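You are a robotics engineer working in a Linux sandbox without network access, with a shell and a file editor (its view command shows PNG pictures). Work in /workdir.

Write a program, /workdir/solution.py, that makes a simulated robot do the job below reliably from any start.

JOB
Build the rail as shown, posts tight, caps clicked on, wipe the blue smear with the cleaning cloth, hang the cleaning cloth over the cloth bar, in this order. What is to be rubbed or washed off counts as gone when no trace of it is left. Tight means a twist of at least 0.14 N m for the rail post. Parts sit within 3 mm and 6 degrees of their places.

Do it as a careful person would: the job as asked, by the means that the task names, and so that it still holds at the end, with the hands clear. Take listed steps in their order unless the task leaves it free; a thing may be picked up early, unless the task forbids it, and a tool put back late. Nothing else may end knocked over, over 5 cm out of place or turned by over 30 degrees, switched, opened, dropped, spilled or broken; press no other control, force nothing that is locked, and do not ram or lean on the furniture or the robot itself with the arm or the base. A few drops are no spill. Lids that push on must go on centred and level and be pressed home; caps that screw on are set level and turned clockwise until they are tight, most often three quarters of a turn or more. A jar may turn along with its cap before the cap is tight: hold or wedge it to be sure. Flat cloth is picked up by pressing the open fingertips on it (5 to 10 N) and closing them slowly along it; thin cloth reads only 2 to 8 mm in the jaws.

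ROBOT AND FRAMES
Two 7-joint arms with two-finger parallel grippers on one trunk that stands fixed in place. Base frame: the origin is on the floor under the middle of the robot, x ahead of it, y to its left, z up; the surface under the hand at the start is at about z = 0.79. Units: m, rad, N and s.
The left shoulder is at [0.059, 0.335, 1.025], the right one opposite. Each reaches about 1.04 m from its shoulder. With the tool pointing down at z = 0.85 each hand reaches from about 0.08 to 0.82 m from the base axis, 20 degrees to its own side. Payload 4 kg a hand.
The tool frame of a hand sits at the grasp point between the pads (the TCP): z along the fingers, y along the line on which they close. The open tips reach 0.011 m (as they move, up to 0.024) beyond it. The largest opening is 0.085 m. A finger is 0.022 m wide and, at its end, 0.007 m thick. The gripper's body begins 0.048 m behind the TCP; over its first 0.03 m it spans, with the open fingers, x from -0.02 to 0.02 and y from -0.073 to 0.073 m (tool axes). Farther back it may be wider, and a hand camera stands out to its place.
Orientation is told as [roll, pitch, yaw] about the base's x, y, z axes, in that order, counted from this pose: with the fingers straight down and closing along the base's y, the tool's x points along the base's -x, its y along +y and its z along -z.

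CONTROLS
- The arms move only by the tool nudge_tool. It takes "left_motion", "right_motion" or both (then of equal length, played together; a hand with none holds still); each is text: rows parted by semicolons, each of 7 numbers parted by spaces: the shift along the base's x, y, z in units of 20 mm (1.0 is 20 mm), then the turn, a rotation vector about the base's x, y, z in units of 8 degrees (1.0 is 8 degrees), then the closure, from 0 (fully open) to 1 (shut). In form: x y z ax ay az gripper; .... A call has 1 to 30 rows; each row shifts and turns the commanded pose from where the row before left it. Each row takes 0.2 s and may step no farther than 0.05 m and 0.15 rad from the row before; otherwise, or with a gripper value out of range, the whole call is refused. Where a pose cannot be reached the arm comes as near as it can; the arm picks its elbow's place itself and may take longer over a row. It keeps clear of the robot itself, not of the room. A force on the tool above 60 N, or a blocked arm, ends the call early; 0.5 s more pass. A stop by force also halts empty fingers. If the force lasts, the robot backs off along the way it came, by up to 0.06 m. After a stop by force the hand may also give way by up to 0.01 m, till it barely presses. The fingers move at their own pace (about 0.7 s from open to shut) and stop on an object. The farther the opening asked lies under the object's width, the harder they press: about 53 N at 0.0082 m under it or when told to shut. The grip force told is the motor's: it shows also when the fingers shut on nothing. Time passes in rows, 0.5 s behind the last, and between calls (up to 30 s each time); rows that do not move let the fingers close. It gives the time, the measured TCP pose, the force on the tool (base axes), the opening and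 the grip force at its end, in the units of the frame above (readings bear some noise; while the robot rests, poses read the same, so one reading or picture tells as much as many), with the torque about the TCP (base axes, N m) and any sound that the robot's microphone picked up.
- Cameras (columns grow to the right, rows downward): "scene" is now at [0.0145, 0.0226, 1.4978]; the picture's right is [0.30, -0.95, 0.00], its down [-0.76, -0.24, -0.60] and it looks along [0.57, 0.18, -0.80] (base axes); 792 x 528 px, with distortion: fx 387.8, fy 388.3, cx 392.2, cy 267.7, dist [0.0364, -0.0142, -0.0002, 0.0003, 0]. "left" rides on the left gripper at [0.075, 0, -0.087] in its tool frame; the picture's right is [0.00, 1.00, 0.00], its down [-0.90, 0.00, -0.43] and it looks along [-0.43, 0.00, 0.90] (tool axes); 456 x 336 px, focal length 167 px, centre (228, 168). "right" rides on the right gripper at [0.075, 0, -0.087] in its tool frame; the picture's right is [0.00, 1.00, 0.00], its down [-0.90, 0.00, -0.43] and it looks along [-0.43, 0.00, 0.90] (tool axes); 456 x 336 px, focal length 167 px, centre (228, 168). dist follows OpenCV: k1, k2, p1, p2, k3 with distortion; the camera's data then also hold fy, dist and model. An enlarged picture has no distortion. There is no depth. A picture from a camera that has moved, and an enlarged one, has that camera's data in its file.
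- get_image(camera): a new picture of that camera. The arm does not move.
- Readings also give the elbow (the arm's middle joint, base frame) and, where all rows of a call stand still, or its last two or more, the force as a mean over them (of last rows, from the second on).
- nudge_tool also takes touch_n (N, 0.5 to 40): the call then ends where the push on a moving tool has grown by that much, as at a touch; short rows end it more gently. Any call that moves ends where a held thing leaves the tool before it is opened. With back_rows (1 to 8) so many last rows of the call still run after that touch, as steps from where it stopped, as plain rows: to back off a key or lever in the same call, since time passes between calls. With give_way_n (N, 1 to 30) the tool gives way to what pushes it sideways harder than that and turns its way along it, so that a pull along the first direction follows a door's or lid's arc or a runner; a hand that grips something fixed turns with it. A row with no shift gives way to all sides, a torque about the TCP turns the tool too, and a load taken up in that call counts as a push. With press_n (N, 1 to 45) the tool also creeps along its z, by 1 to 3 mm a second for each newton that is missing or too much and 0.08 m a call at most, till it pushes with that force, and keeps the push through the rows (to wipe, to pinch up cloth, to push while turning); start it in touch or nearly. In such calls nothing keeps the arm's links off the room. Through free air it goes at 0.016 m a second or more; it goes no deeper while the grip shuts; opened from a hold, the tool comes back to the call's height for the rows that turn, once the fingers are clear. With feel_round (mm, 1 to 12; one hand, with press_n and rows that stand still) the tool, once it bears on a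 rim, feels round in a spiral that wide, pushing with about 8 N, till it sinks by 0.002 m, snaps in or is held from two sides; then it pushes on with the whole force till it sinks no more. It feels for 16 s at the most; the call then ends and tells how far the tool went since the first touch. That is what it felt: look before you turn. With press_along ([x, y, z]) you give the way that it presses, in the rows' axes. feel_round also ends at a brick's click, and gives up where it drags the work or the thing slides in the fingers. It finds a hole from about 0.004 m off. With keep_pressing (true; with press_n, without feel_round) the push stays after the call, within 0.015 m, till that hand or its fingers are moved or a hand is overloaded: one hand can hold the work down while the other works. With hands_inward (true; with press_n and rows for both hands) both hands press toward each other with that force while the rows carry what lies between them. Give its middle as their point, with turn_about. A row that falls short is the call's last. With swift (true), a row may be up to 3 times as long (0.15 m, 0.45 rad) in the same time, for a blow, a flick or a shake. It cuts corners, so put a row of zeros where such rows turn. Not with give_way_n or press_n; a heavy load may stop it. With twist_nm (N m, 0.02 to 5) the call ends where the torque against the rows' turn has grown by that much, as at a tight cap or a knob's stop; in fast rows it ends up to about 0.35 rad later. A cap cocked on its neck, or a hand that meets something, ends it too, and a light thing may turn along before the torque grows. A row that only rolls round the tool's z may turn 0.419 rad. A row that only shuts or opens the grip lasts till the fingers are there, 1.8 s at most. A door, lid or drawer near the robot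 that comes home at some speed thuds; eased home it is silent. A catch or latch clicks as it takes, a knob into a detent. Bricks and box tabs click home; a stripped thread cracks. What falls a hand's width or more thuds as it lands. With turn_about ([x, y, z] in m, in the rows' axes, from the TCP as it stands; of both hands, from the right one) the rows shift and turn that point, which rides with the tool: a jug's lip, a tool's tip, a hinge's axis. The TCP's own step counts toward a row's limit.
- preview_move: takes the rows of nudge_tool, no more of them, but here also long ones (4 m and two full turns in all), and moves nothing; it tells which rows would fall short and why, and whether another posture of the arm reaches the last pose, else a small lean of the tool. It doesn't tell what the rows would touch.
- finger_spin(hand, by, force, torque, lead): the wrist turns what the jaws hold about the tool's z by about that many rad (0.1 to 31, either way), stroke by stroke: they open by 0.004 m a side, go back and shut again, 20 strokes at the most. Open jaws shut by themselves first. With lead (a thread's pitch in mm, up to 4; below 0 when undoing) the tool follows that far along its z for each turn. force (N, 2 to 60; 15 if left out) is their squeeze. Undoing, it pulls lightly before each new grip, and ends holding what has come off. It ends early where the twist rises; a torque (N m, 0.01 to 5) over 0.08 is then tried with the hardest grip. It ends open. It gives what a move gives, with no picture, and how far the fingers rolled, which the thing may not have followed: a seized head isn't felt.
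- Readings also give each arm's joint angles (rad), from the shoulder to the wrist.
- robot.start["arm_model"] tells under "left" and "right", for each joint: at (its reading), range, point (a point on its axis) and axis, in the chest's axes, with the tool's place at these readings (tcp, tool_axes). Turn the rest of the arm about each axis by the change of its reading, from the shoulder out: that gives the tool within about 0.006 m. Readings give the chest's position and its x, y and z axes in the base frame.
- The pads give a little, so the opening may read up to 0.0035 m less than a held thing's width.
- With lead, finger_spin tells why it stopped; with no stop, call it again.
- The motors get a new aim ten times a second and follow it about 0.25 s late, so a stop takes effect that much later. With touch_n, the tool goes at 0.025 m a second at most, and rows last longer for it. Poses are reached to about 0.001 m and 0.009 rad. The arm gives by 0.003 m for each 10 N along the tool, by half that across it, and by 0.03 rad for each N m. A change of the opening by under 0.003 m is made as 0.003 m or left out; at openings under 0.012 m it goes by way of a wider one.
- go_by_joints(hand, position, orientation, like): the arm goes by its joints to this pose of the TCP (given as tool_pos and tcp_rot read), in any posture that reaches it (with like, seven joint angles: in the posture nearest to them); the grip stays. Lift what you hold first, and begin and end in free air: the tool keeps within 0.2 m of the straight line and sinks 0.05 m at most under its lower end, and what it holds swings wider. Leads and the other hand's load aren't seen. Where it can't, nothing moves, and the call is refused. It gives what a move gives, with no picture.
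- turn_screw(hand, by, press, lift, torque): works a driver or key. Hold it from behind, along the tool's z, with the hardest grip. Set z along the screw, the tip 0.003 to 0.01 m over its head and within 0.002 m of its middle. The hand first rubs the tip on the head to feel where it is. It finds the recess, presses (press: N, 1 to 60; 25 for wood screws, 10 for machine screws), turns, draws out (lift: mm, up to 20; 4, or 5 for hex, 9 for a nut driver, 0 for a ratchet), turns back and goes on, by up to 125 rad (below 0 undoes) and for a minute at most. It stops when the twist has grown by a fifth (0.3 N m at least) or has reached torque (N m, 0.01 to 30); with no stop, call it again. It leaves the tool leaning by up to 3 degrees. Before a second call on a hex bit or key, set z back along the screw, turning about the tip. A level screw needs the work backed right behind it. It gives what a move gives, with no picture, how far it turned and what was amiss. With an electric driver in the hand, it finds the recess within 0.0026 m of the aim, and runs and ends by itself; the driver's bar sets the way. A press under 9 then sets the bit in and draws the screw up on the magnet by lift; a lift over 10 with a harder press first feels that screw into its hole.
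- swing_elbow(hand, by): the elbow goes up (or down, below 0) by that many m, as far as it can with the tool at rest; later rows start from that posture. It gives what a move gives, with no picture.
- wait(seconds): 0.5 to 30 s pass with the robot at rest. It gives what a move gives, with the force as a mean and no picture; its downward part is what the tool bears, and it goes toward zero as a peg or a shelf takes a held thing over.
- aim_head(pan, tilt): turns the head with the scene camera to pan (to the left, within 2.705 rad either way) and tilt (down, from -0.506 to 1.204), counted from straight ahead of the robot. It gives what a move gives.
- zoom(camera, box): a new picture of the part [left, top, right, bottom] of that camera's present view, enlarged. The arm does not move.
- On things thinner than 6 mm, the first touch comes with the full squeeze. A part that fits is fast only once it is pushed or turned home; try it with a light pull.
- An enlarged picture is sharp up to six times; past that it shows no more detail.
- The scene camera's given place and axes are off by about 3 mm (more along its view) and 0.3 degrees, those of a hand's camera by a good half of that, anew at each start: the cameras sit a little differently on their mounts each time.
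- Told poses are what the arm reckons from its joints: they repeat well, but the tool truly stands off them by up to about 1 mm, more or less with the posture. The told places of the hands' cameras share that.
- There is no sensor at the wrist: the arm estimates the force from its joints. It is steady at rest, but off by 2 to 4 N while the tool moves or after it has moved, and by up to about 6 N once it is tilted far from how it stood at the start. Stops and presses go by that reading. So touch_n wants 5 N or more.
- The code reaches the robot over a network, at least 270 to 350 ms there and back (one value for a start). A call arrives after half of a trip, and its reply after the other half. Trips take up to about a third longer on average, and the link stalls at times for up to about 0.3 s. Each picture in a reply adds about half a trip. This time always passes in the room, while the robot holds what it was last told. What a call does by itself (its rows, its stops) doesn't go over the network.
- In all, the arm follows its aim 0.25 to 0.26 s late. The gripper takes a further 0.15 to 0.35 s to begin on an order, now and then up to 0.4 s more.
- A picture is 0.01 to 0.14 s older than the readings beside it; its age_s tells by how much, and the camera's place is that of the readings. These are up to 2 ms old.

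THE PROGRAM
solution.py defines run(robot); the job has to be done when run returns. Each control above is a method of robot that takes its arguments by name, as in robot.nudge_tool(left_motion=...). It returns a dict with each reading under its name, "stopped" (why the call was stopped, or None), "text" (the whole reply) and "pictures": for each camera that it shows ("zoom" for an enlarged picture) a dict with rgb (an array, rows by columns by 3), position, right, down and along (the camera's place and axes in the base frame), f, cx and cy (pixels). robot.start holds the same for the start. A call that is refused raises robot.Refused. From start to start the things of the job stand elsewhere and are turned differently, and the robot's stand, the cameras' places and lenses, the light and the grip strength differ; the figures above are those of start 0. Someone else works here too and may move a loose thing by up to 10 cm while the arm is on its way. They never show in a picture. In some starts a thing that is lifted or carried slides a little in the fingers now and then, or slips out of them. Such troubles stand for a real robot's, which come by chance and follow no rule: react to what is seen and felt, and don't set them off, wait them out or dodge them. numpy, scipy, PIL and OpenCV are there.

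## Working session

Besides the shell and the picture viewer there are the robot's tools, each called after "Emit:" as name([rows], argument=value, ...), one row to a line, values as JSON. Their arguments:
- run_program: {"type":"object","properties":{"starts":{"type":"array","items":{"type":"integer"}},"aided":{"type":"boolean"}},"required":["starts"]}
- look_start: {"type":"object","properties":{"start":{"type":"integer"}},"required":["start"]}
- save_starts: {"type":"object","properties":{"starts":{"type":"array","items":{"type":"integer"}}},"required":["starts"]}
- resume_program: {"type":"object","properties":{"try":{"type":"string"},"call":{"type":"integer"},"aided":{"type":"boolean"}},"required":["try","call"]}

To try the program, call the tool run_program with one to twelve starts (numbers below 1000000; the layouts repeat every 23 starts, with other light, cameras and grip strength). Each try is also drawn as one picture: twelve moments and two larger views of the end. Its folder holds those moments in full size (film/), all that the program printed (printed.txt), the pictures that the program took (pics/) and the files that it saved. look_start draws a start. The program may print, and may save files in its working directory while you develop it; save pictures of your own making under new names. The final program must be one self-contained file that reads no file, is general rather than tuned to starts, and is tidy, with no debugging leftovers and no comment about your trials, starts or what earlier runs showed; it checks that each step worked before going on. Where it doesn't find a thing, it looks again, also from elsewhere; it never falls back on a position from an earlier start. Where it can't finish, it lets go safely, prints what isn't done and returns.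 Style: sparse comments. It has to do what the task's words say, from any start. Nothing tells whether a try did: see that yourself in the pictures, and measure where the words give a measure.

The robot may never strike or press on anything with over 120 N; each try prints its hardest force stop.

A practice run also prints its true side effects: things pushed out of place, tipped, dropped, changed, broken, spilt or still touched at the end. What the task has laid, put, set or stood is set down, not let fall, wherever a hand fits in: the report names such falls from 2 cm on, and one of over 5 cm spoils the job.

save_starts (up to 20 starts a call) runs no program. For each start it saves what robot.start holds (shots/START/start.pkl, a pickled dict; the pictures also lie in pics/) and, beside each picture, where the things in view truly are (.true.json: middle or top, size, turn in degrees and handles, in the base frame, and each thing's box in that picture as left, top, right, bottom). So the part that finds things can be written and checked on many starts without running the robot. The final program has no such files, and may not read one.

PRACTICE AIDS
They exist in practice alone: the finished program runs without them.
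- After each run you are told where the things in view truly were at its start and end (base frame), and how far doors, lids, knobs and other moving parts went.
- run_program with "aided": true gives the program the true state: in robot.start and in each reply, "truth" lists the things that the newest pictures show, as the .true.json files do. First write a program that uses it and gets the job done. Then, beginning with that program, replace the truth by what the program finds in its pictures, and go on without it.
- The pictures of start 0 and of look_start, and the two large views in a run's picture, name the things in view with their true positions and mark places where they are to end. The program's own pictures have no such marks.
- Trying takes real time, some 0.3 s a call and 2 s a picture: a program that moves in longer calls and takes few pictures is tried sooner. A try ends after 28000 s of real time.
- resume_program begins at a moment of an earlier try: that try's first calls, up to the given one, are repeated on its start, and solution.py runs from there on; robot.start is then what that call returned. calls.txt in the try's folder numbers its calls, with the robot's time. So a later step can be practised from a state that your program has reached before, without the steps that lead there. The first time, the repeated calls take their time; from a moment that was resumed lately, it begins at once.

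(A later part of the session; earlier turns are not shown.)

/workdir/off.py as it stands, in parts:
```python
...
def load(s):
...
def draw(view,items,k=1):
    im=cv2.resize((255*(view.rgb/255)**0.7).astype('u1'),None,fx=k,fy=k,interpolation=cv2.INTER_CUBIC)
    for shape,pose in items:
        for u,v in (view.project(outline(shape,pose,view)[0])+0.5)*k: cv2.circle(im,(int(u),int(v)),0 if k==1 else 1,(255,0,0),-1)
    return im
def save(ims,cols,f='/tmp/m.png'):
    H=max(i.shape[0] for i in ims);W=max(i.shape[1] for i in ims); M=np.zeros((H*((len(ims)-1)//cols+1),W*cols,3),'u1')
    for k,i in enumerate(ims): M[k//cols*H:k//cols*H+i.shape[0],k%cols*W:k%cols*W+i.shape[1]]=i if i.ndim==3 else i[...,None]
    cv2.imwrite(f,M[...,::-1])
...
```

```bash
cd /workdir && cat src/2_vision.py && cat off.py && cat t1.py
```

```text
# ---------------------------------------------------------------- pictures and model fitting

class View:
    """An undistorted picture with its camera, and the parts of the robot that may block it."""

    def __init__(self, picture, correction, blockers):
        self.rgb, self.blockers, self.correction = picture["rgb"], blockers, correction
        axes = np.column_stack([picture[k] for k in ("right", "down", "along")])
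        self.told = frame(picture["position"], turn(rotvec(axes)))
        self.f = np.array([picture["f"], picture.get("fy", picture["f"])])
        self.centre = np.array([picture["cx"], picture["cy"]]) - 0.5
        self.tone = cv2.GaussianBlur(np.sqrt(self.rgb.astype(np.float32) + 4), (0, 0), 0.9)

    @property
    def pose(self):
        return self.told @ self.correction

    @property
    def eye(self):
        return self.pose[:3, 3]

    def project(self, points):
        local = apply(inverse(self.pose), points)
        return self.centre + self.f * local[..., :2] / np.maximum(local[..., 2:], 1e-3)

    def shows(self, points, blockers=()):
        uv = self.project(points)
        seen = ((uv > 2) & (uv < np.array(self.rgb.shape[1::-1]) - 3)).all(-1)
        for solids, grow in ((self.blockers, 0.003), (blockers, 0.0)):
            for solid in solids:
                seen[seen] = ~solid.hides(self.eye, points[seen], grow)
        return seen

    def read(self, image, points):
        return lookup(image, self.project(points))


def lookup(image, uv):
    return cv2.remap(image, uv.astype(np.float32), None, cv2.INTER_LINEAR, borderMode=cv2.BORDER_REPLICATE)


def outline(shape, pose, view, blockers=(), spacing=5.0):
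    """Points on the edges of a shape that the view should show, and their normals in the picture."""
    loops = [apply(pose, loop) for loop, side in shape.rims
             if side * (view.eye - apply(pose, loop[0])) @ pose[:3, 2] > 0]
    for cloud in shape.hulls:
        cloud = apply(pose, cloud)
        loops.append(cloud[cv2.convexHull(view.project(cloud).astype(np.float32), returnPoints=False)[:, 0]])
    points, normals = [], []
    for loop in loops:
        loop = np.vstack([loop, loop[:1]])
        steps = np.diff(view.project(loop), axis=0)
        run = np.concatenate([[0], np.cumsum(np.minimum(np.linalg.norm(steps, axis=1), 1500))])
        at = np.arange(spacing / 2, run[-1], spacing)
        points.append(np.column_stack([np.interp(at, run, loop[:, k]) for k in range(3)]))
        normals.append(unit(steps[np.searchsorted(run, at) - 1])[:, ::-1] * (1, -1))
    points, normals = np.vstack(points), np.vstack(normals)
    seen = view.shows(points, blockers)
    for solid in shape.at(pose):
        seen &= ~solid.hides(view.eye, points, -0.0004)
    return points[seen], normals[seen]


class Edges:
    """The picture's edges that lie within reach of a shape's outline; offsets are metres at the shape."""

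    def __init__(self, shape, pose, view, reach, blockers=()):
        self.points, normals = outline(shape, pose, view, blockers)
        self.local = apply(inverse(view.pose), self.points)
        self.pixel = self.local[:, 2] / view.f[0]
        self.slope = np.column_stack([normals, -(normals * self.local[:, :2]).sum(1) / self.local[:, 2]])
        self.gradient = self.slope @ view.pose[:3, :3].T
        self.offsets = self.strength = np.zeros((0, 6))
        if not len(self.points):
            return
        half = int(np.clip(reach / np.median(self.pixel), 6, 70))
        across = np.arange(-half - 2, half + 3)
        uv = view.project(self.points)[:, None] + across[:, None] * normals[:, None]
        along = normals[:, None, ::-1] * (1, -1)
        profile = sum(lookup(view.tone, uv + k * along) for k in (-2.5, -1.25, 0, 1.25, 2.5))
        step = np.linalg.norm(profile[:, 2:] - profile[:, :-2], axis=2)
        before, peak, after = step[:, :-2], step[:, 1:-1], step[:, 2:]
        floor = 3.5 * np.percentile(step, 30) + 0.15
        strength = np.where((peak > before) & (peak >= after), peak ** 2 / (peak ** 2 + floor ** 2), 0)
        strength *= np.sqrt(peak / (ndimage.maximum_filter1d(peak, 9, axis=1) + 1e-6))
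        place = across[2:-2] + 0.5 * (before - after) / np.minimum(before - 2 * peak + after, -1e-6)
        best = np.argsort(-strength, axis=1)[:, :6]
        self.strength = np.take_along_axis(strength, best, 1)
        self.offsets = np.clip(np.take_along_axis(place, best, 1), -99, 99) * self.pixel[:, None]

    def jacobian(self, about):
        """Change of the offsets with a shift and turn of the shape in the given frame."""
        axes = about[:3, :3]
        return np.hstack([self.gradient @ axes, np.cross(self.points - about[:3, 3], self.gradient) @ axes])


def solve(jacobian, edges, spread, so_far, explore):
    """The change of the unknowns that lays most of the outline on edges, and the share that then lies on them."""
    offsets = np.vstack([e.offsets for e in edges]).astype(np.float32)
    strength = np.vstack([e.strength for e in edges]).astype(np.float32)
    fine = np.maximum(1.1 * np.concatenate([e.pixel for e in edges]), 0.0004)[:, None].astype(np.float32)
    change = np.zeros(len(spread))
    if explore:
        rng = np.random.default_rng(0)
        some = rng.permutation(len(offsets))[:240]
        root = np.diag(spread * explore)
        for width in (3.0, 2.5, 2.0, 2.0, 1.5, 1.5):
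            trials = change + rng.standard_normal((400, len(spread))) @ root.T
            trials[0] = change
            moved = (trials @ jacobian[some].T).astype(np.float32)
            miss = (offsets[some].T[:, None] - moved) / (width * fine[some, 0])
            score = (strength[some].T[:, None] / (1 + miss * miss)).max(0).mean(1)
            score -= 0.002 * (((trials + so_far) / spread) ** 2).sum(1)
            elite = trials[np.argsort(-score)[:25]]
            change = elite[:3].mean(0)
            root = np.linalg.cholesky((elite - change).T @ (elite - change) / 25 + np.diag((0.02 * spread) ** 2))
    for width in (2.0, 1.5, 1.2, 1.0, 1.0, 1.0):
        miss = offsets - (jacobian @ change)[:, None]
        match = strength * np.exp(-0.5 * (miss / (width * fine)) ** 2)
        best = match.argmax(1)[:, None]
        weight = match.max(1) / (3 * fine[:, 0]) ** 2
        pull = jacobian.T @ (weight * np.take_along_axis(miss, best, 1)[:, 0]) - (change + so_far) / spread ** 2
        change = change + np.linalg.solve(jacobian.T * weight @ jacobian + np.diag(spread ** -2.0), pull)
    return change, float(match.max(1).mean())


def fit(shape, pose, views, spread, about=None, blockers=(), rounds=(1.0, 0.3, 0)):
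    """Refine a pose on the views' edges. spread: its doubt in x, y, z and about them, in the frame `about`."""
    about = frame(apply(pose, shape.solids[0].pose[:3, 3])) if about is None else about
    spread, so_far, quality = np.maximum(spread, 1e-5), np.zeros(6), 0.0
    size = np.linalg.norm(apply(pose, shape.corners) - about[:3, 3], axis=1).max()
    for explore in rounds:
        reach = 0.002 + 2 * explore * np.hypot(spread[:3].max(), size * spread[3:].max())
        edges = [Edges(shape, pose, view, reach, blockers) for view in views]
        if sum(len(e.points) for e in edges) < 15:
            return pose, 0.0
        change, quality = solve(np.vstack([e.jacobian(about) for e in edges]), edges, spread, so_far, explore)
        moved = about @ frame(change[:3], turn(change[3:]))
        pose, about = moved @ inverse(about) @ pose, frame(moved[:3, 3], about[:3, :3])
        so_far += change
    return pose, quality


def fit_camera(things, views, spread, loose):
    """Correct the camera that took the views, in place; with loose, the things' places are fitted along."""
    poses = [pose for _, pose in things]
    spread = np.concatenate([spread] + [np.array([0.004, 0.004, 0.02]) * (1 if loose else 0.03)] * len(things))
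    so_far, quality = np.zeros(len(spread)), 0.0
    for explore in (1.0, 0.4, 0, 0):
        edges, rows = [], []
        for view, k in itertools.product(views, range(len(things))):
            others = [s for j, (shape, _) in enumerate(things) if j != k for s in shape.at(poses[j])]
            found = Edges(things[k][0], poses[k], view, 0.003 + 4 * explore * spread[0], others)
            row = np.zeros((len(found.points), len(spread)))
            row[:, :3], row[:, 3:6] = -found.slope, -np.cross(found.local, found.slope)
            row[:, 6 + 3 * k:9 + 3 * k] = found.jacobian(frame(poses[k][:3, 3]))[:, [0, 1, 5]]
            edges.append(found)
            rows.append(row)
        change, quality = solve(np.vstack(rows), edges, spread, so_far, explore)
        views[0].correction[:] = views[0].correction @ frame(change[:3], turn(change[3:6]))
        poses = [frame(pose[:3, 3] + (dx, dy, 0), turn(angle * Z) @ pose[:3, :3])
                 for pose, (dx, dy, angle) in zip(poses, change[6:].reshape(-1, 3))]
        so_far += change
    return poses, quality


def robot_solids(state, side):
    """One arm and hand as solids, from the readings."""
    tool, opening = tool_pose(state, side), state[side + "_width"]
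    elbow, wrist = np.array(state[side + "_elbow"]), apply(tool, -WRIST * Z)
    hand = [s.moved(tool) for s in finger_solids(opening) + hand_solids(opening)]
    upper = unit(elbow - SHOULDER[side])
    return hand + [rod(SHOULDER[side] - 0.3 * Z, SHOULDER[side] + 0.05 * Z, 0.06),
                   rod(SHOULDER[side], elbow + 0.05 * upper, 0.07), rod(elbow, wrist, 0.055)]


def tool_pose(state, side):
    axes = Rotation.from_euler("xyz", state[side + "_tcp_rot"]).as_matrix() @ TOOL_DOWN
    return frame(state[side + "_tool_pos"], axes)
import pickle,glob,time
for f in sorted(glob.glob('/workdir/src/[1-9]*.py')): exec(compile(open(f).read(),f,'exec'))
np.set_printoptions(precision=4,suppress=True,linewidth=170)
def load(s):
    D,st=pickle.load(open(f'/workdir/runs/014_start{s}/data.pkl','rb'))
    cor={'left':np.eye(4),'scene':np.eye(4)}; V={}
    for tag,cam,q,state in D: V.setdefault(tag,[]).append(View(q,cor[cam],robot_solids(state,'left')+robot_solids(state,'right')))
    T={}
    for t in st['truth']:
        if 'yaw' in t:
            c=np.array(t['centre'])
            if t['name'] not in('cloth bar','end cap'): c[2]=t['foot_top_z'][0]
            T.setdefault(t['name'],[]).append(frame(c,turn(np.radians(t['yaw'])*Z)))
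    return V,T,cor
def draw(view,items,k=1):
    im=cv2.resize((255*(view.rgb/255)**0.7).astype('u1'),None,fx=k,fy=k,interpolation=cv2.INTER_CUBIC)
    for shape,pose in items:
        for u,v in (view.project(outline(shape,pose,view)[0])+0.5)*k: cv2.circle(im,(int(u),int(v)),0 if k==1 else 1,(255,0,0),-1)
    return im
def save(ims,cols,f='/tmp/m.png'):
    H=max(i.shape[0] for i in ims);W=max(i.shape[1] for i in ims); M=np.zeros((H*((len(ims)-1)//cols+1),W*cols,3),'u1')
    for k,i in enumerate(ims): M[k//cols*H:k//cols*H+i.shape[0],k%cols*W:k%cols*W+i.shape[1]]=i if i.ndim==3 else i[...,None]
    cv2.imwrite(f,M[...,::-1])
def ps(p): return f"{np.round(p[:3,3]*1000,1)} yaw {np.degrees(heading(p[:3,0])):.2f} tilt {np.degrees(angle_between(p[:3,2],Z)):.1f}"
from off import *
for s in (1,4,11,14,18):
    V,T,cor=load(s); t=time.time()
    things=[(FOOT,T['rail foot'][0])]
    P,q=fit_camera(things,V['cal'],np.array([.002]*3+[.004]*3),True)
    print(s,'cal',round(q,2),cor['left'][:3,3]*1000,rotvec(cor['left'][:3,:3])*1000,ps(P[0]),'true',ps(things[0][1]),round(time.time()-t,1))
    for i in range(0,12,2):
        p,q=fit(FOOT,P[0],V['cal'][i:i+2],[.002,.002,0,0,0,.01]); print('     ',(p[:2,3]-P[0][:2,3])*1000,round(1000*(heading(p[:3,0])-heading(P[0][:3,0])),1),round(q,2),end='')
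    print()
    for shape,vs,sp in((TRAY,V['tray']+V['survey3'],[.003,.003,.002,.02,.02,.02]),(BAR,V['survey2']+V['survey3'],[.003,.003,.002,.05,.02,.02]),(BOARD,V['survey2']+V['survey3'],[.003,.003,.002,0,0,.02]),(POST,V['post'],[.003,.003,.002,.02,.02,0])):
        for p0 in T[shape.name]:
            t=time.time();p,q=fit(shape,p0,vs,sp); print('  ',shape.name,ps(p),'err',np.round((p-p0)[:3,3]*1000,1),round(q,2),round(time.time()-t,2))
```

```bash
cd /workdir && cat lib0.py && cat exp.py && cat tr.py && cat lg && ls runs
```

```text
import numpy as np, pickle, builtins
_LOG=open('log.txt','w')
def print(*a): builtins.print(*a,file=_LOG,flush=True)
from scipy.spatial.transform import Rotation as Rot
R0=np.diag([-1.,1,-1])
def rpy(r=0,p=0,y=0): return Rot.from_euler('xyz',[r,p,y]).as_matrix()@R0
class Bot:
    def __init__(s,robot):
        s.r=robot; s.s=dict(robot.start); s.g={h:(0. if s.s[h+'_width']>0.08 else (1. if s.s[h+'_grasp_force']>5 else 1-s.s[h+'_width']/0.085)) for h in('left','right')}
    def call(s,name,**k):
        r=getattr(s.r,name)(**k); s.s.update(r); return r
    def pos(s,h): return np.array(s.s[h+'_tool_pos'])
    def rot(s,h): return rpy(*s.s[h+'_tcp_rot'])
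    def rows(s,h,rows,**k):
        t=";".join(" ".join(f"{v:.5f}" for v in [*(np.array(d)/0.02),*(np.degrees(w)/8),g]) for d,w,g in rows)
        s.g[h]=rows[-1][2]
        return s.call('nudge_tool',**{h+'_motion':t},**k)
    def move(s,h,p=None,R=None,g=None,step=0.04,**k):
        d=np.zeros(3) if p is None else np.array(p)-s.pos(h)
        w=np.zeros(3) if R is None else Rot.from_matrix(R@s.rot(h).T).as_rotvec()
        return s.shift(h,d,w,g,step,**k)
    def shift(s,h,d,w=(0,0,0),g=None,step=0.04,**k):
        d=np.array(d,float);w=np.array(w,float)
        g=s.g[h] if g is None else g
        n=int(max(1,np.ceil(np.linalg.norm(d)/step),np.ceil(np.linalg.norm(w)/0.14)))
        for i in range(0,n,30):
            r=s.rows(h,[(d/n,w/n,g)]*min(30,n-i),**k)
            if r['stopped']: break
        s.log(h,r); return r
    def grip(s,h,g): return s.shift(h,(0,0,0),g=g)
    def log(s,h,r):
        ex=[l for l in r['text'].split('\n') if not l.startswith(('left_','right_','chest','head','time','left joints allow','right joints allow'))]
        print(r['time'],h,r[h+'_tool_pos'],r[h+'_tcp_rot'],'F',r[h+'_ft_force'],'T',r[h+'_ft_torque'],'w',r[h+'_width'],r[h+'_grasp_force'],r['stopped'],ex)
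    def joints(s,h,p,R,**k):
        r=s.call('go_by_joints',hand=h,position=[float(v) for v in p],orientation=[float(v) for v in Rot.from_matrix(R@R0).as_euler('xyz')],**k); s.log(h,r); print('   q',r[h+'_joint angles']); return r
    def pic(s,c): return s.call('get_image',camera=c)['pictures'][c]
    def zoom(s,c,P,k,pic=None):
        pic=pic or s.pic(c)
        u,v=proj(pic,P); H,W=pic['rgb'].shape[:2]
        w,hh=W/k/2,H/k/2
        u=np.clip(u,w,W-w);v=np.clip(v,hh,H-hh)
        return s.call('zoom',camera=c,box=[float(u-w),float(v-hh),float(u+w),float(v+hh)])['pictures']['zoom']
    def truth(s,name):
        return [(t['name'],t['centre'],t.get('yaw'),t.get('tilt'),t.get('foot_top_z')) if 'cloth' not in name or 'bar' in name else t for t in s.s['truth'] if t['name']==name]
def proj(c,P):
    d=np.array(P)-c['position']; z=d@c['along']
    return np.stack([c['cx']+c['f']*(d@c['right'])/z,c['cy']+c.get('fy',c['f'])*(d@c['down'])/z],-1)
def lean(az,t): return Rot.from_euler('z',az).as_matrix()@Rot.from_euler('y',-t).as_matrix()@rpy(0,0,np.pi)
L='left'; R='right'
def run(robot):
    b=Bot(robot); D=[]
    T=lambda n:[t for t in robot.start['truth'] if t['name']==n]
    st=robot.start['pictures']
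    mount={h:(b.rot(h).T@(st[h]['position']-b.pos(h)),b.rot(h).T@np.stack([st[h][k] for k in('right','down','along')],1)) for h in (L,R)}
    def shot(tag,cam,P=None,k=1):
        c=dict(st[cam])
        if cam!='scene':
            c['position']=b.pos(cam)+b.rot(cam)@mount[cam][0]; c['right'],c['down'],c['along']=(b.rot(cam)@mount[cam][1]).T
        if P is None: P=c['position']+c['along']
        q=b.zoom(cam,P,k,c)
        D.append((tag,cam,q,{k:v for k,v in b.s.items() if k not in('pictures','text','truth')}))
    yaw=[0.]
    def go(p,y,tilt=(0,0,0)):
        p0=b.pos(L); n=int(max(np.linalg.norm(p-p0)/0.04,abs(y-yaw[0])/0.11,5))+1
        Rp=b.rot(L); t0=Rot.from_matrix(Rp@rpy(0,0,yaw[0]).T).as_rotvec(); rows=[]
        for i in range(1,n+1):
            Rn=Rot.from_rotvec(t0+(np.array(tilt)-t0)*i/n).as_matrix()@rpy(0,0,yaw[0]+(y-yaw[0])*i/n)
            rows.append(((p-p0)/n,Rot.from_matrix(Rn@Rp.T).as_rotvec(),0)); Rp=Rn
        rows+=[((0,0,0),(0,0,0),0)]*2
        for i in range(0,len(rows),30): r=b.rows(L,rows[i:i+30])
        yaw[0]=y; b.log(L,r); print('  want',np.round(p,4),round(y,3),r['left_joint angles'],r['left_elbow'])
    foot=T('rail foot')[0]; fy=np.radians(foot['yaw']%180); fc=np.array(foot['centre']); u=np.array([np.cos(fy),np.sin(fy),0])
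    at=lambda p,z:np.array([p[0],p[1],z])
    r=b.move(R,[0.2,-0.29,1.12],rpy(0,0,-1.2)); print(r['right_elbow'],r['right_joint angles'])
    go(at(b.pos(L),1.12),0.3)
    bar=np.array(T('cloth bar')[0]['centre']); bc=bar+[0.07,0,0]
    go(at(bc-[0.03,0,0],1.12),np.pi)
    shot('survey',L); shot('survey2',L,bc,2); shot('scene','scene'); shot('scene_foot','scene',fc,2.5); shot('scene_board','scene',bc+[0,-0.05,0.05],2.5)
    for t in T('rail post'): shot('post',L,t['centre']+np.array([0,0,0.04]),3); shot('scene_post','scene',t['centre'],5)
    shot('tray',L,T('drip tray')[0]['centre'],3)
    go(at(bc-[0.13,0.08,0],1.03),np.pi/2); shot('survey3',L)
    for t in T('rail post'): shot('post',L,t['centre']+np.array([0,0,0.04]),2)
    for i,t in enumerate(T('end cap')):
        c=np.array(t['centre'])
        go(at(b.pos(L),1.06),yaw[0])
        for d,y in (((-0.05,0),np.pi),((0,-0.1),np.pi/2),((-0.2,0.05),np.pi/2)):
            go(at(c[:2]+d,1.06 if c[1]<bc[1]+0.1 else 1.09),y); shot(f'cap{i}',L,c,6)
    for s,z,y in ((0.1,1.08,0),(0,1.08,np.pi/2),(0,1.08,np.pi),(0.05,0.9,np.pi),(-0.03,0.9,np.pi/2),(0.05,0.9,0)):
        go(at(fc+s*u,z),fy+y-0.6)
        if z>1:
            for e in (-1,1): shot('cal',L,fc+e*0.12*u,2.8)
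        else:
            for e in (-1,1): shot('cal',L,fc+e*0.1*u,1.8)
    shot('scene2','scene')
    p=at(fc+0.1*u,0.95); A=rpy(0,0,fy); go(p,fy)
    for i in range(4): b.move(L,p,A)
    for i in range(2): b.shift(L,[0,0,-0.005],step=0.001)
    pickle.dump((D,robot.start),open('data.pkl','wb'))
import json,pickle
def truth(i):
    T={}
    for c in ['scene','left','right']:
        for t in json.load(open(f'shots/{i}/pics/000_{c}.true.json'))['things']:
            T[(t['name'],tuple(t['centre']))]=t
    return list(T.values())
if __name__=='__main__':
  for i in range(23):
    s=pickle.load(open(f'shots/{i}/start.pkl','rb'))
    print(i,s['left_tool_pos'],s['right_tool_pos'],s['head pan, tilt'],s['chest position'])
    for t in sorted(truth(i),key=lambda t:t['name']):
        print('   ',t['name'],t['centre'],t.get('size'),t.get('yaw'),t.get('tilt') or '',t.get('lies_open') or '',t.get('top_z') or '')
#!/bin/bash
d=${1:-$(ls -d /workdir/runs/* | tail -1)}
cat $(find $d -name log.txt) | tr -d ",'" | sed 's/None \[\]//' | cut -c1-${2:-260}
003_start5
004_start5
005_start5
006_start5
007_start5
008_start5
009_start5
010_start5
011_start0
011_start1
011_start2
012_start0
012_start1
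012_start2
012_start3
013_start0
013_start1
014_start1
014_start11
014_start14
014_start18
014_start4
```

View /workdir/start0/pics/000_scene.png

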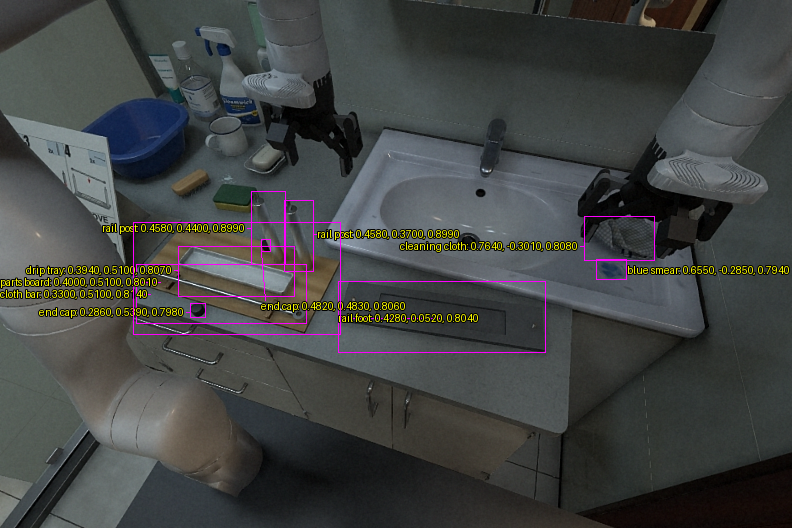

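```bash
cd /workdir && python3 tr.py | head -150; ls runs/014_start1 runs/014_start1/pics | head -80
```

```text
0 [0.4594, 0.29, 1.1034] [0.4284, -0.1683, 1.1074] [0.311, 0.927] [-0.0, 0.0001, 1.0248]
    blue smear [0.655, -0.285, 0.794] [0.065, 0.045, 0.001] -90.0   
    cleaning cloth [0.764, -0.301, 0.808] None None  0.15 0.848
    cloth bar [0.33, 0.51, 0.814] [0.395, 0.023, 0.012] -90.0   
    drip tray [0.394, 0.51, 0.807] [0.26, 0.054, 0.018] -90.0   
    end cap [0.482, 0.483, 0.806] [0.025, 0.025, 0.017] -96.0   
    end cap [0.286, 0.539, 0.798] [0.025, 0.025, 0.017] 90.0   
    parts board [0.4, 0.51, 0.801] [0.41, 0.19, 0.022] -90.0   
    rail foot [0.428, 0.052, 0.804] [0.412, 0.096, 0.028] -82.0   
    rail post [0.458, 0.44, 0.899] [0.025, 0.025, 0.203] -90.0   
    rail post [0.458, 0.37, 0.899] [0.025, 0.025, 0.203] -90.0   
1 [0.4234, 0.178, 1.099] [0.4695, -0.2745, 1.0846] [0.161, 0.96] [-0.0, 0.0001, 1.0248]
    blue smear [0.655, -0.385, 0.794] [0.065, 0.045, 0.001] -90.0   
    cleaning cloth [0.764, -0.401, 0.808] None None  0.15 0.848
    cloth bar [0.321, 0.407, 0.814] [0.395, 0.023, 0.012] -89.0   
    drip tray [0.385, 0.408, 0.807] [0.26, 0.054, 0.018] -89.0   
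    end cap [0.497, 0.553, 0.802] [0.025, 0.025, 0.017] -94.0 86  
    end cap [0.494, 0.426, 0.803] [0.025, 0.025, 0.017] -96.0 28  
    parts board [0.391, 0.409, 0.801] [0.41, 0.19, 0.022] -89.0   
    rail foot [0.402, -0.063, 0.804] [0.412, 0.096, 0.028] 94.0   
    rail post [0.451, 0.34, 0.899] [0.025, 0.025, 0.203] -89.0   
    rail post [0.452, 0.27, 0.899] [0.025, 0.025, 0.203] -89.0   
2 [0.4544, 0.0712, 1.0453] [0.4361, -0.325, 1.1211] [0.138, 0.963] [0.0, -0.0, 1.0248]
    blue smear [0.655, -0.435, 0.794] [0.065, 0.045, 0.001] -90.0   
    cleaning cloth [0.764, -0.451, 0.808] None None  0.15 0.848
    cloth bar [0.33, 0.36, 0.814] [0.395, 0.023, 0.012] -90.0   
    drip tray [0.394, 0.36, 0.807] [0.26, 0.054, 0.018] -90.0   
    end cap [0.481, 0.452, 0.806] [0.025, 0.025, 0.017] -4.0   
    end cap [0.463, 0.174, 0.806] [0.025, 0.025, 0.017] 149.0   
    parts board [0.4, 0.36, 0.801] [0.41, 0.19, 0.022] -90.0   
    rail foot [0.417, -0.119, 0.804] [0.412, 0.096, 0.028] -94.0   
    rail post [0.458, 0.29, 0.899] [0.025, 0.025, 0.203] -90.0   
    rail post [0.458, 0.22, 0.899] [0.025, 0.025, 0.203] -90.0   
3 [0.4525, 0.0816, 1.0635] [0.4431, -0.3142, 1.1138] [0.129, 0.949] [-0.0001, 0.0001, 1.0248]
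    blue smear [0.705, -0.435, 0.794] [0.065, 0.045, 0.001] -90.0   
    cleaning cloth [0.814, -0.451, 0.808] None None  0.15 0.848
    cloth bar [0.388, 0.354, 0.814] [0.395, 0.023, 0.012] -88.0   
    drip tray [0.452, 0.356, 0.807] [0.26, 0.054, 0.018] -88.0   
    end cap [0.559, 0.176, 0.806] [0.025, 0.025, 0.017] 98.0   
    end cap [0.562, 0.376, 0.803] [0.025, 0.025, 0.017] -45.0 27  
    parts board [0.458, 0.356, 0.801] [0.41, 0.19, 0.022] -88.0   
    rail foot [0.45, -0.102, 0.804] [0.412, 0.096, 0.028] -71.0   
    rail post [0.518, 0.288, 0.899] [0.025, 0.025, 0.203] -88.0   
    rail post [0.521, 0.218, 0.899] [0.025, 0.025, 0.203] -88.0   
4 [0.4658, 0.2799, 1.0877] [0.4439, -0.1182, 1.052] [0.311, 0.878] [0.0001, -0.0, 1.0249]
    blue smear [0.705, -0.285, 0.794] [0.065, 0.045, 0.001] -90.0   
    cleaning cloth [0.814, -0.301, 0.808] None None  0.15 0.848
    cloth bar [0.38, 0.51, 0.814] [0.395, 0.023, 0.012] -90.0   
    drip tray [0.441, 0.413, 0.807] [0.26, 0.054, 0.018] 87.0   
    end cap [0.335, 0.567, 0.798] [0.025, 0.025, 0.017] -67.0   
    end cap [0.509, 0.624, 0.806] [0.025, 0.025, 0.017] 54.0   
    parts board [0.45, 0.51, 0.801] [0.41, 0.19, 0.022] -90.0   
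    rail foot [0.455, 0.046, 0.804] [0.412, 0.096, 0.028] 87.0   
    rail post [0.508, 0.44, 0.899] [0.025, 0.025, 0.203] -90.0   
    rail post [0.508, 0.37, 0.899] [0.025, 0.025, 0.203] -90.0   
5 [0.4424, 0.1247, 1.1263] [0.478, -0.2595, 1.074] [0.084, 0.88] [0.0002, 0.0, 1.0249]
    blue smear [0.705, -0.435, 0.794] [0.065, 0.045, 0.001] -90.0   
    cleaning cloth [0.814, -0.451, 0.808] None None  0.15 0.848
    cloth bar [0.38, 0.36, 0.814] [0.395, 0.023, 0.012] -90.0   
    drip tray [0.444, 0.36, 0.807] [0.26, 0.054, 0.018] -90.0   
    end cap [0.562, 0.321, 0.798] [0.025, 0.025, 0.017] -141.0   
    end cap [0.465, 0.192, 0.806] [0.025, 0.025, 0.017] 167.0   
    parts board [0.45, 0.36, 0.801] [0.41, 0.19, 0.022] -90.0   
    rail foot [0.457, -0.122, 0.804] [0.412, 0.096, 0.028] 97.0   
    rail post [0.508, 0.29, 0.899] [0.025, 0.025, 0.203] -90.0   
    rail post [0.508, 0.22, 0.899] [0.025, 0.025, 0.203] -90.0   
6 [0.4523, 0.0826, 1.0783] [0.4771, -0.2604, 1.0412] [0.037, 0.932] [0.0001, -0.0001, 1.0247]
    blue smear [0.705, -0.435, 0.794] [0.065, 0.045, 0.001] -90.0   
    cleaning cloth [0.814, -0.451, 0.808] None None  0.15 0.848
    cloth bar [0.38, 0.36, 0.814] [0.395, 0.023, 0.012] -90.0   
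    drip tray [0.444, 0.36, 0.807] [0.26, 0.054, 0.018] -90.0   
    end cap [0.562, 0.406, 0.798] [0.025, 0.025, 0.017] -122.0   
    end cap [0.488, 0.146, 0.803] [0.025, 0.025, 0.017] -7.0 28  
    parts board [0.45, 0.36, 0.801] [0.41, 0.19, 0.022] -90.0   
    rail foot [0.436, -0.132, 0.804] [0.412, 0.096, 0.028] 68.0   
    rail post [0.508, 0.29, 0.899] [0.025, 0.025, 0.203] -90.0   
    rail post [0.508, 0.22, 0.899] [0.025, 0.025, 0.203] -90.0   
7 [0.4385, 0.1396, 1.0603] [0.4193, -0.1886, 1.0979] [0.243, 0.946] [-0.0, 0.0001, 1.0247]
    blue smear [0.705, -0.335, 0.794] [0.065, 0.045, 0.001] -90.0   
    cleaning cloth [0.814, -0.351, 0.808] None None  0.15 0.848
    cloth bar [0.38, 0.46, 0.814] [0.395, 0.023, 0.012] -90.0   
    drip tray [0.444, 0.46, 0.807] [0.26, 0.054, 0.018] -90.0   
    end cap [0.339, 0.411, 0.798] [0.025, 0.025, 0.017] 114.0   
    end cap [0.481, 0.246, 0.803] [0.025, 0.025, 0.017] -71.0 27  
    parts board [0.45, 0.46, 0.801] [0.41, 0.19, 0.022] -90.0   
    rail foot [0.463, -0.01, 0.804] [0.412, 0.096, 0.028] -102.0   
    rail post [0.508, 0.39, 0.899] [0.025, 0.025, 0.203] -90.0   
    rail post [0.508, 0.32, 0.899] [0.025, 0.025, 0.203] -90.0   
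8 [0.4383, 0.1386, 1.1244] [0.3868, -0.2495, 1.1123] [0.215, 0.997] [0.0, -0.0001, 1.0246]
    blue smear [0.655, -0.385, 0.794] [0.065, 0.045, 0.001] -90.0   
    cleaning cloth [0.764, -0.401, 0.808] None None  0.15 0.848
    cloth bar [0.33, 0.41, 0.814] [0.395, 0.023, 0.012] -90.0   
    drip tray [0.394, 0.41, 0.807] [0.26, 0.054, 0.018] -90.0   
    end cap [0.386, 0.231, 0.806] [0.025, 0.025, 0.017] -57.0   
    end cap [0.452, 0.498, 0.806] [0.025, 0.025, 0.017] 86.0   
    parts board [0.4, 0.41, 0.801] [0.41, 0.19, 0.022] -90.0   
    rail foot [0.401, -0.042, 0.804] [0.412, 0.096, 0.028] -99.0   
    rail post [0.458, 0.34, 0.899] [0.025, 0.025, 0.203] -90.0   
    rail post [0.458, 0.27, 0.899] [0.025, 0.025, 0.203] -90.0   
9 [0.433, 0.1549, 1.1191] [0.4687, -0.2753, 1.091] [0.141, 0.934] [-0.0001, 0.0, 1.0248]
    blue smear [0.655, -0.385, 0.794] [0.065, 0.045, 0.001] -90.0   
    cleaning cloth [0.764, -0.401, 0.808] None None  0.15 0.848
    cloth bar [0.33, 0.41, 0.814] [0.395, 0.023, 0.012] -90.0   
    drip tray [0.394, 0.41, 0.807] [0.26, 0.054, 0.018] -90.0   
    end cap [0.452, 0.561, 0.806] [0.025, 0.025, 0.017] 96.0   
    end cap [0.514, 0.475, 0.798] [0.025, 0.025, 0.017] -31.0   
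    parts board [0.4, 0.41, 0.801] [0.41, 0.19, 0.022] -90.0   
    rail foot [0.389, -0.057, 0.804] [0.412, 0.096, 0.028] -94.0   
    rail post [0.458, 0.34, 0.899] [0.025, 0.025, 0.203] -90.0   
    rail post [0.458, 0.27, 0.899] [0.025, 0.025, 0.203] -90.0   
10 [0.4366, 0.1441, 1.0743] [0.449, -0.3068, 1.1103] [0.154, 0.955] [-0.0, 0.0, 1.0248]
    blue smear [0.705, -0.435, 0.794] [0.065, 0.045, 0.001] -90.0   
    cleaning cloth [0.814, -0.451, 0.808] None None  0.15 0.848
    cloth bar [0.369, 0.356, 0.814] [0.395, 0.023, 0.012] -89.0   
    drip tray [0.433, 0.358, 0.807] [0.26, 0.054, 0.018] -89.0   
    end cap [0.548, 0.397, 0.798] [0.025, 0.025, 0.017] 17.0   
    end cap [0.544, 0.504, 0.798] [0.025, 0.025, 0.017] -70.0   
    parts board [0.439, 0.358, 0.801] [0.41, 0.19, 0.022] -89.0   
    rail foot [0.434, -0.122, 0.804] [0.412, 0.096, 0.028] 89.0   
    rail post [0.499, 0.289, 0.899] [0.025, 0.025, 0.203] -89.0   
    rail post [0.5, 0.219, 0.899] [0.025, 0.025, 0.203] -89.0   
11 [0.4536, 0.0762, 1.0573] [0.4663, -0.4196, 1.055] [0.026, 0.944] [0.0, 0.0, 1.0246]
    blue smear [0.655, -0.485, 0.794] [0.065, 0.045, 0.001] -90.0   
    cleaning cloth [0.764, -0.501, 0.808] None None  0.15 0.848
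    cloth bar [0.317, 0.315, 0.814] [0.395, 0.023, 0.012] -91.0   
    drip tray [0.381, 0.314, 0.807] [0.26, 0.054, 0.018] -91.0   
    end cap [0.492, 0.417, 0.803] [0.025, 0.025, 0.017] -1.0 28  
    end cap [0.452, 0.07, 0.798] [0.025, 0.025, 0.017] -132.0 180  
    parts board [0.387, 0.314, 0.801] [0.41, 0.19, 0.022] -91.0   
    rail foot [0.41, -0.157, 0.804] [0.412, 0.096, 0.028] -79.0   
    rail post [0.444, 0.243, 0.899] [0.025, 0.025, 0.203] -91.0   
    rail post [0.444, 0.173, 0.899] [0.025, 0.025, 0.203] -91.0   
12 [0.4424, 0.1288, 1.0857] [0.4915, -0.2325, 1.0489] [0.195, 0.948] [0.0001, 0.0001, 1.0247]
    blue smear [0.655, -0.385, 0.794] [0.065, 0.045, 0.001] -90.0   
    cleaning cloth [0.764, -0.401, 0.808] None None  0.15 0.848
    cloth bar [0.324, 0.402, 0.814] [0.395, 0.023, 0.012] -87.0   
    drip tray [0.388, 0.406, 0.807] [0.26, 0.054, 0.018] -87.0   
    end cap [0.47, 0.196, 0.803] [0.025, 0.025, 0.017] -134.0 27  
    end cap [0.499, 0.377, 0.803] [0.025, 0.025, 0.017] -103.0 27  
    parts board [0.394, 0.406, 0.801] [0.41, 0.19, 0.022] -87.0   
    rail foot [0.435, -0.057, 0.804] [0.412, 0.096, 0.028] -94.0   
    rail post [0.455, 0.339, 0.899] [0.025, 0.025, 0.203] -87.0   
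    rail post [0.459, 0.27, 0.899] [0.025, 0.025, 0.203] -87.0   
13 [0.4459, 0.1121, 1.0853] [0.4734, -0.267, 1.0781] [0.202, 1.0] [-0.0001, 0.0001, 1.0248]
    blue smear [0.655, -0.385, 0.794] [0.065, 0.045, 0.001] -90.0   
    cleaning cloth [0.764, -0.401, 0.808] None None  0.15 0.848
    cloth bar [0.333, 0.411, 0.814] [0.395, 0.023, 0.012] -91.0   
    drip tray [0.397, 0.41, 0.807] [0.26, 0.054, 0.018] -91.0   
    end cap [0.49, 0.222, 0.806] [0.025, 0.025, 0.017] -10.0   
    end cap [0.391, 0.247, 0.806] [0.025, 0.025, 0.017] -80.0   
runs/014_start1:
calls.txt
data.pkl
film
film.png
log.txt
pics
printed.txt
solution.py

runs/014_start1/pics:
000_left.json
000_left.png
000_right.json
000_right.png
000_scene.json
000_scene.png
006_zoom.json
006_zoom.png
007_zoom.json
007_zoom.png
008_zoom.json
008_zoom.png
009_zoom.json
009_zoom.png
010_zoom.json
010_zoom.png
011_zoom.json
011_zoom.png
012_zoom.json
012_zoom.png
013_zoom.json
013_zoom.png
014_zoom.json
014_zoom.png
015_zoom.json
015_zoom.png
018_zoom.json
018_zoom.png
019_zoom.json
019_zoom.png
021_zoom.json
021_zoom.png
025_zoom.json
025_zoom.png
027_zoom.json
027_zoom.png
030_zoom.json
030_zoom.png
034_zoom.json
034_zoom.png
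037_zoom.json
037_zoom.png
039_zoom.json
039_zoom.png
042_zoom.json
042_zoom.png
043_zoom.json
043_zoom.png
046_zoom.json
046_zoom.png
047_zoom.json
047_zoom.png
050_zoom.json
050_zoom.png
051_zoom.json
051_zoom.png
053_zoom.json
053_zoom.png
054_zoom.json
054_zoom.png
057_zoom.json
057_zoom.png
058_zoom.json
058_zoom.png
061_zoom.json
061_zoom.png
062_zoom.json
062_zoom.png
063_zoom.jsonException ignored on flushing sys.stdout:
BrokenPipeError: [Errno 32] Broken pipe
```

```bash
cd /workdir && python3 tr.py | tail -112 | grep -v "smear\|cleaning\|post"; cat > t2.py <<'E'
from off import *
ims=[]
for s in (1,4,11,14,18):
    V,T,cor=load(s)
    ims+=[draw(V[k][0],[]) for k in ('survey','survey2','survey3')]
save(ims,3)
ims=[]
for s in (1,4,18):
    V,T,cor=load(s)
    ims+=[draw(V[k][0],[]) for k in ('scene','scene_foot')]
save(ims,2,'/tmp/m2.png')
E
python3 t2.py
```

```text
    parts board [0.394, 0.406, 0.801] [0.41, 0.19, 0.022] -87.0   
    rail foot [0.435, -0.057, 0.804] [0.412, 0.096, 0.028] -94.0   
13 [0.4459, 0.1121, 1.0853] [0.4734, -0.267, 1.0781] [0.202, 1.0] [-0.0001, 0.0001, 1.0248]
    cloth bar [0.333, 0.411, 0.814] [0.395, 0.023, 0.012] -91.0   
    drip tray [0.397, 0.41, 0.807] [0.26, 0.054, 0.018] -91.0   
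    end cap [0.49, 0.222, 0.806] [0.025, 0.025, 0.017] -10.0   
    end cap [0.391, 0.247, 0.806] [0.025, 0.025, 0.017] -80.0   
    parts board [0.403, 0.41, 0.801] [0.41, 0.19, 0.022] -91.0   
    rail foot [0.386, -0.073, 0.804] [0.412, 0.096, 0.028] -105.0   
14 [0.4464, 0.109, 1.1041] [0.4583, -0.2924, 1.0944] [0.103, 0.983] [-0.0001, -0.0001, 1.0248]
    cloth bar [0.269, 0.359, 0.814] [0.395, 0.023, 0.012] -89.0   
    drip tray [0.333, 0.36, 0.807] [0.26, 0.054, 0.018] -89.0   
    end cap [0.445, 0.421, 0.798] [0.025, 0.025, 0.017] -54.0   
    end cap [0.371, 0.145, 0.803] [0.025, 0.025, 0.017] 151.0 23  
    parts board [0.339, 0.36, 0.801] [0.41, 0.19, 0.022] -89.0   
    rail foot [0.333, -0.128, 0.804] [0.412, 0.096, 0.028] -102.0   
15 [0.4407, 0.1306, 1.1219] [0.4247, -0.1761, 1.1133] [0.297, 1.075] [-0.0, -0.0001, 1.0248]
    cloth bar [0.275, 0.455, 0.814] [0.395, 0.023, 0.012] -89.0   
    drip tray [0.339, 0.457, 0.807] [0.26, 0.054, 0.018] -89.0   
    end cap [0.42, 0.452, 0.806] [0.025, 0.025, 0.017] -120.0   
    end cap [0.452, 0.28, 0.803] [0.025, 0.025, 0.017] 128.0 30  
    rail foot [0.34, -0.017, 0.804] [0.412, 0.096, 0.028] 67.0   
16 [0.4244, 0.1778, 1.12] [0.4102, -0.2076, 1.1016] [0.176, 1.059] [0.0001, -0.0001, 1.0248]
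    cloth bar [0.411, 0.456, 0.814] [0.395, 0.023, 0.012] -89.0   
    drip tray [0.475, 0.457, 0.807] [0.26, 0.054, 0.018] -89.0   
    end cap [0.56, 0.246, 0.803] [0.025, 0.025, 0.017] 57.0 27  
    end cap [0.559, 0.598, 0.806] [0.025, 0.025, 0.017] -141.0   
    parts board [0.481, 0.457, 0.801] [0.41, 0.19, 0.022] -89.0   
    rail foot [0.499, -0.003, 0.804] [0.412, 0.096, 0.028] -104.0   
17 [0.2801, 0.5957, 1.0523] [0.4451, -0.1171, 1.1155] [0.29, 0.941] [-0.0002, -0.0001, 1.0246]
    cloth bar [0.419, 0.508, 0.814] [0.395, 0.023, 0.012] -88.0   
    drip tray [0.483, 0.509, 0.807] [0.26, 0.054, 0.018] -88.0   
    end cap [0.556, 0.61, 0.806] [0.025, 0.025, 0.017] -68.0   
    end cap [0.557, 0.5, 0.806] [0.025, 0.025, 0.017] 62.0   
    leaflet [0.505, 0.945, 0.923] [0.42, 0.193, 0.265] -90.0   
    parts board [0.489, 0.51, 0.801] [0.41, 0.19, 0.022] -88.0   
    rail foot [0.513, 0.053, 0.804] [0.412, 0.096, 0.028] -80.0   
18 [0.4268, 0.1703, 1.0815] [0.4257, -0.1749, 1.0899] [0.182, 0.93] [-0.0001, -0.0, 1.0249]
    cloth bar [0.38, 0.41, 0.814] [0.395, 0.023, 0.012] -90.0   
    drip tray [0.444, 0.41, 0.807] [0.26, 0.054, 0.018] -90.0   
    end cap [0.562, 0.526, 0.802] [0.025, 0.025, 0.017] 78.0 89  
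    end cap [0.532, 0.382, 0.806] [0.025, 0.025, 0.017] -124.0   
    parts board [0.45, 0.41, 0.801] [0.41, 0.19, 0.022] -90.0   
    rail foot [0.454, -0.054, 0.804] [0.412, 0.096, 0.028] 91.0   
19 [0.4186, 0.1902, 1.0896] [0.4138, -0.2008, 1.1198] [0.227, 0.979] [0.0, -0.0001, 1.0249]
    cloth bar [0.319, 0.46, 0.814] [0.395, 0.023, 0.012] -88.0   
    drip tray [0.383, 0.461, 0.807] [0.26, 0.054, 0.018] -88.0   
    end cap [0.499, 0.462, 0.798] [0.025, 0.025, 0.017] 164.0   
    end cap [0.454, 0.616, 0.806] [0.025, 0.025, 0.017] 133.0   
    parts board [0.389, 0.462, 0.801] [0.41, 0.19, 0.022] -88.0   
    rail foot [0.419, -0.016, 0.804] [0.412, 0.096, 0.028] 84.0   
20 [0.4361, 0.1459, 1.084] [0.4272, -0.1703, 1.0721] [0.117, 0.96] [0.0001, -0.0003, 1.0248]
    cloth bar [0.38, 0.41, 0.814] [0.395, 0.023, 0.012] -90.0   
    drip tray [0.444, 0.41, 0.807] [0.26, 0.054, 0.018] -90.0   
    end cap [0.561, 0.374, 0.798] [0.025, 0.025, 0.017] -88.0   
    end cap [0.542, 0.478, 0.806] [0.025, 0.025, 0.017] -54.0   
    parts board [0.45, 0.41, 0.801] [0.41, 0.19, 0.022] -90.0   
    rail foot [0.477, -0.075, 0.804] [0.412, 0.096, 0.028] -87.0   
21 [0.3655, 0.0886, 1.1352] [0.4147, -0.1976, 1.0887] [0.161, 0.979] [-0.0, -0.0002, 1.0249]
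    cloth bar [0.329, 0.41, 0.814] [0.395, 0.023, 0.012] -89.0   
    drip tray [0.393, 0.412, 0.807] [0.26, 0.054, 0.018] -89.0   
    end cap [0.482, 0.465, 0.806] [0.025, 0.025, 0.017] -6.0   
    end cap [0.506, 0.304, 0.803] [0.025, 0.025, 0.017] 155.0 25  
    rail foot [0.406, -0.039, 0.804] [0.412, 0.096, 0.028] -80.0   
22 [0.4377, 0.1419, 1.119] [0.4093, -0.2095, 1.1138] [0.241, 0.88] [-0.0001, 0.0001, 1.0248]
    cloth bar [0.421, 0.455, 0.814] [0.395, 0.023, 0.012] -88.0   
    drip tray [0.485, 0.457, 0.807] [0.26, 0.054, 0.018] -88.0   
    end cap [0.554, 0.534, 0.806] [0.025, 0.025, 0.017] -103.0   
    end cap [0.583, 0.246, 0.803] [0.025, 0.025, 0.017] -24.0 26  
    rail foot [0.502, -0.013, 0.804] [0.412, 0.096, 0.028] -91.0   
```

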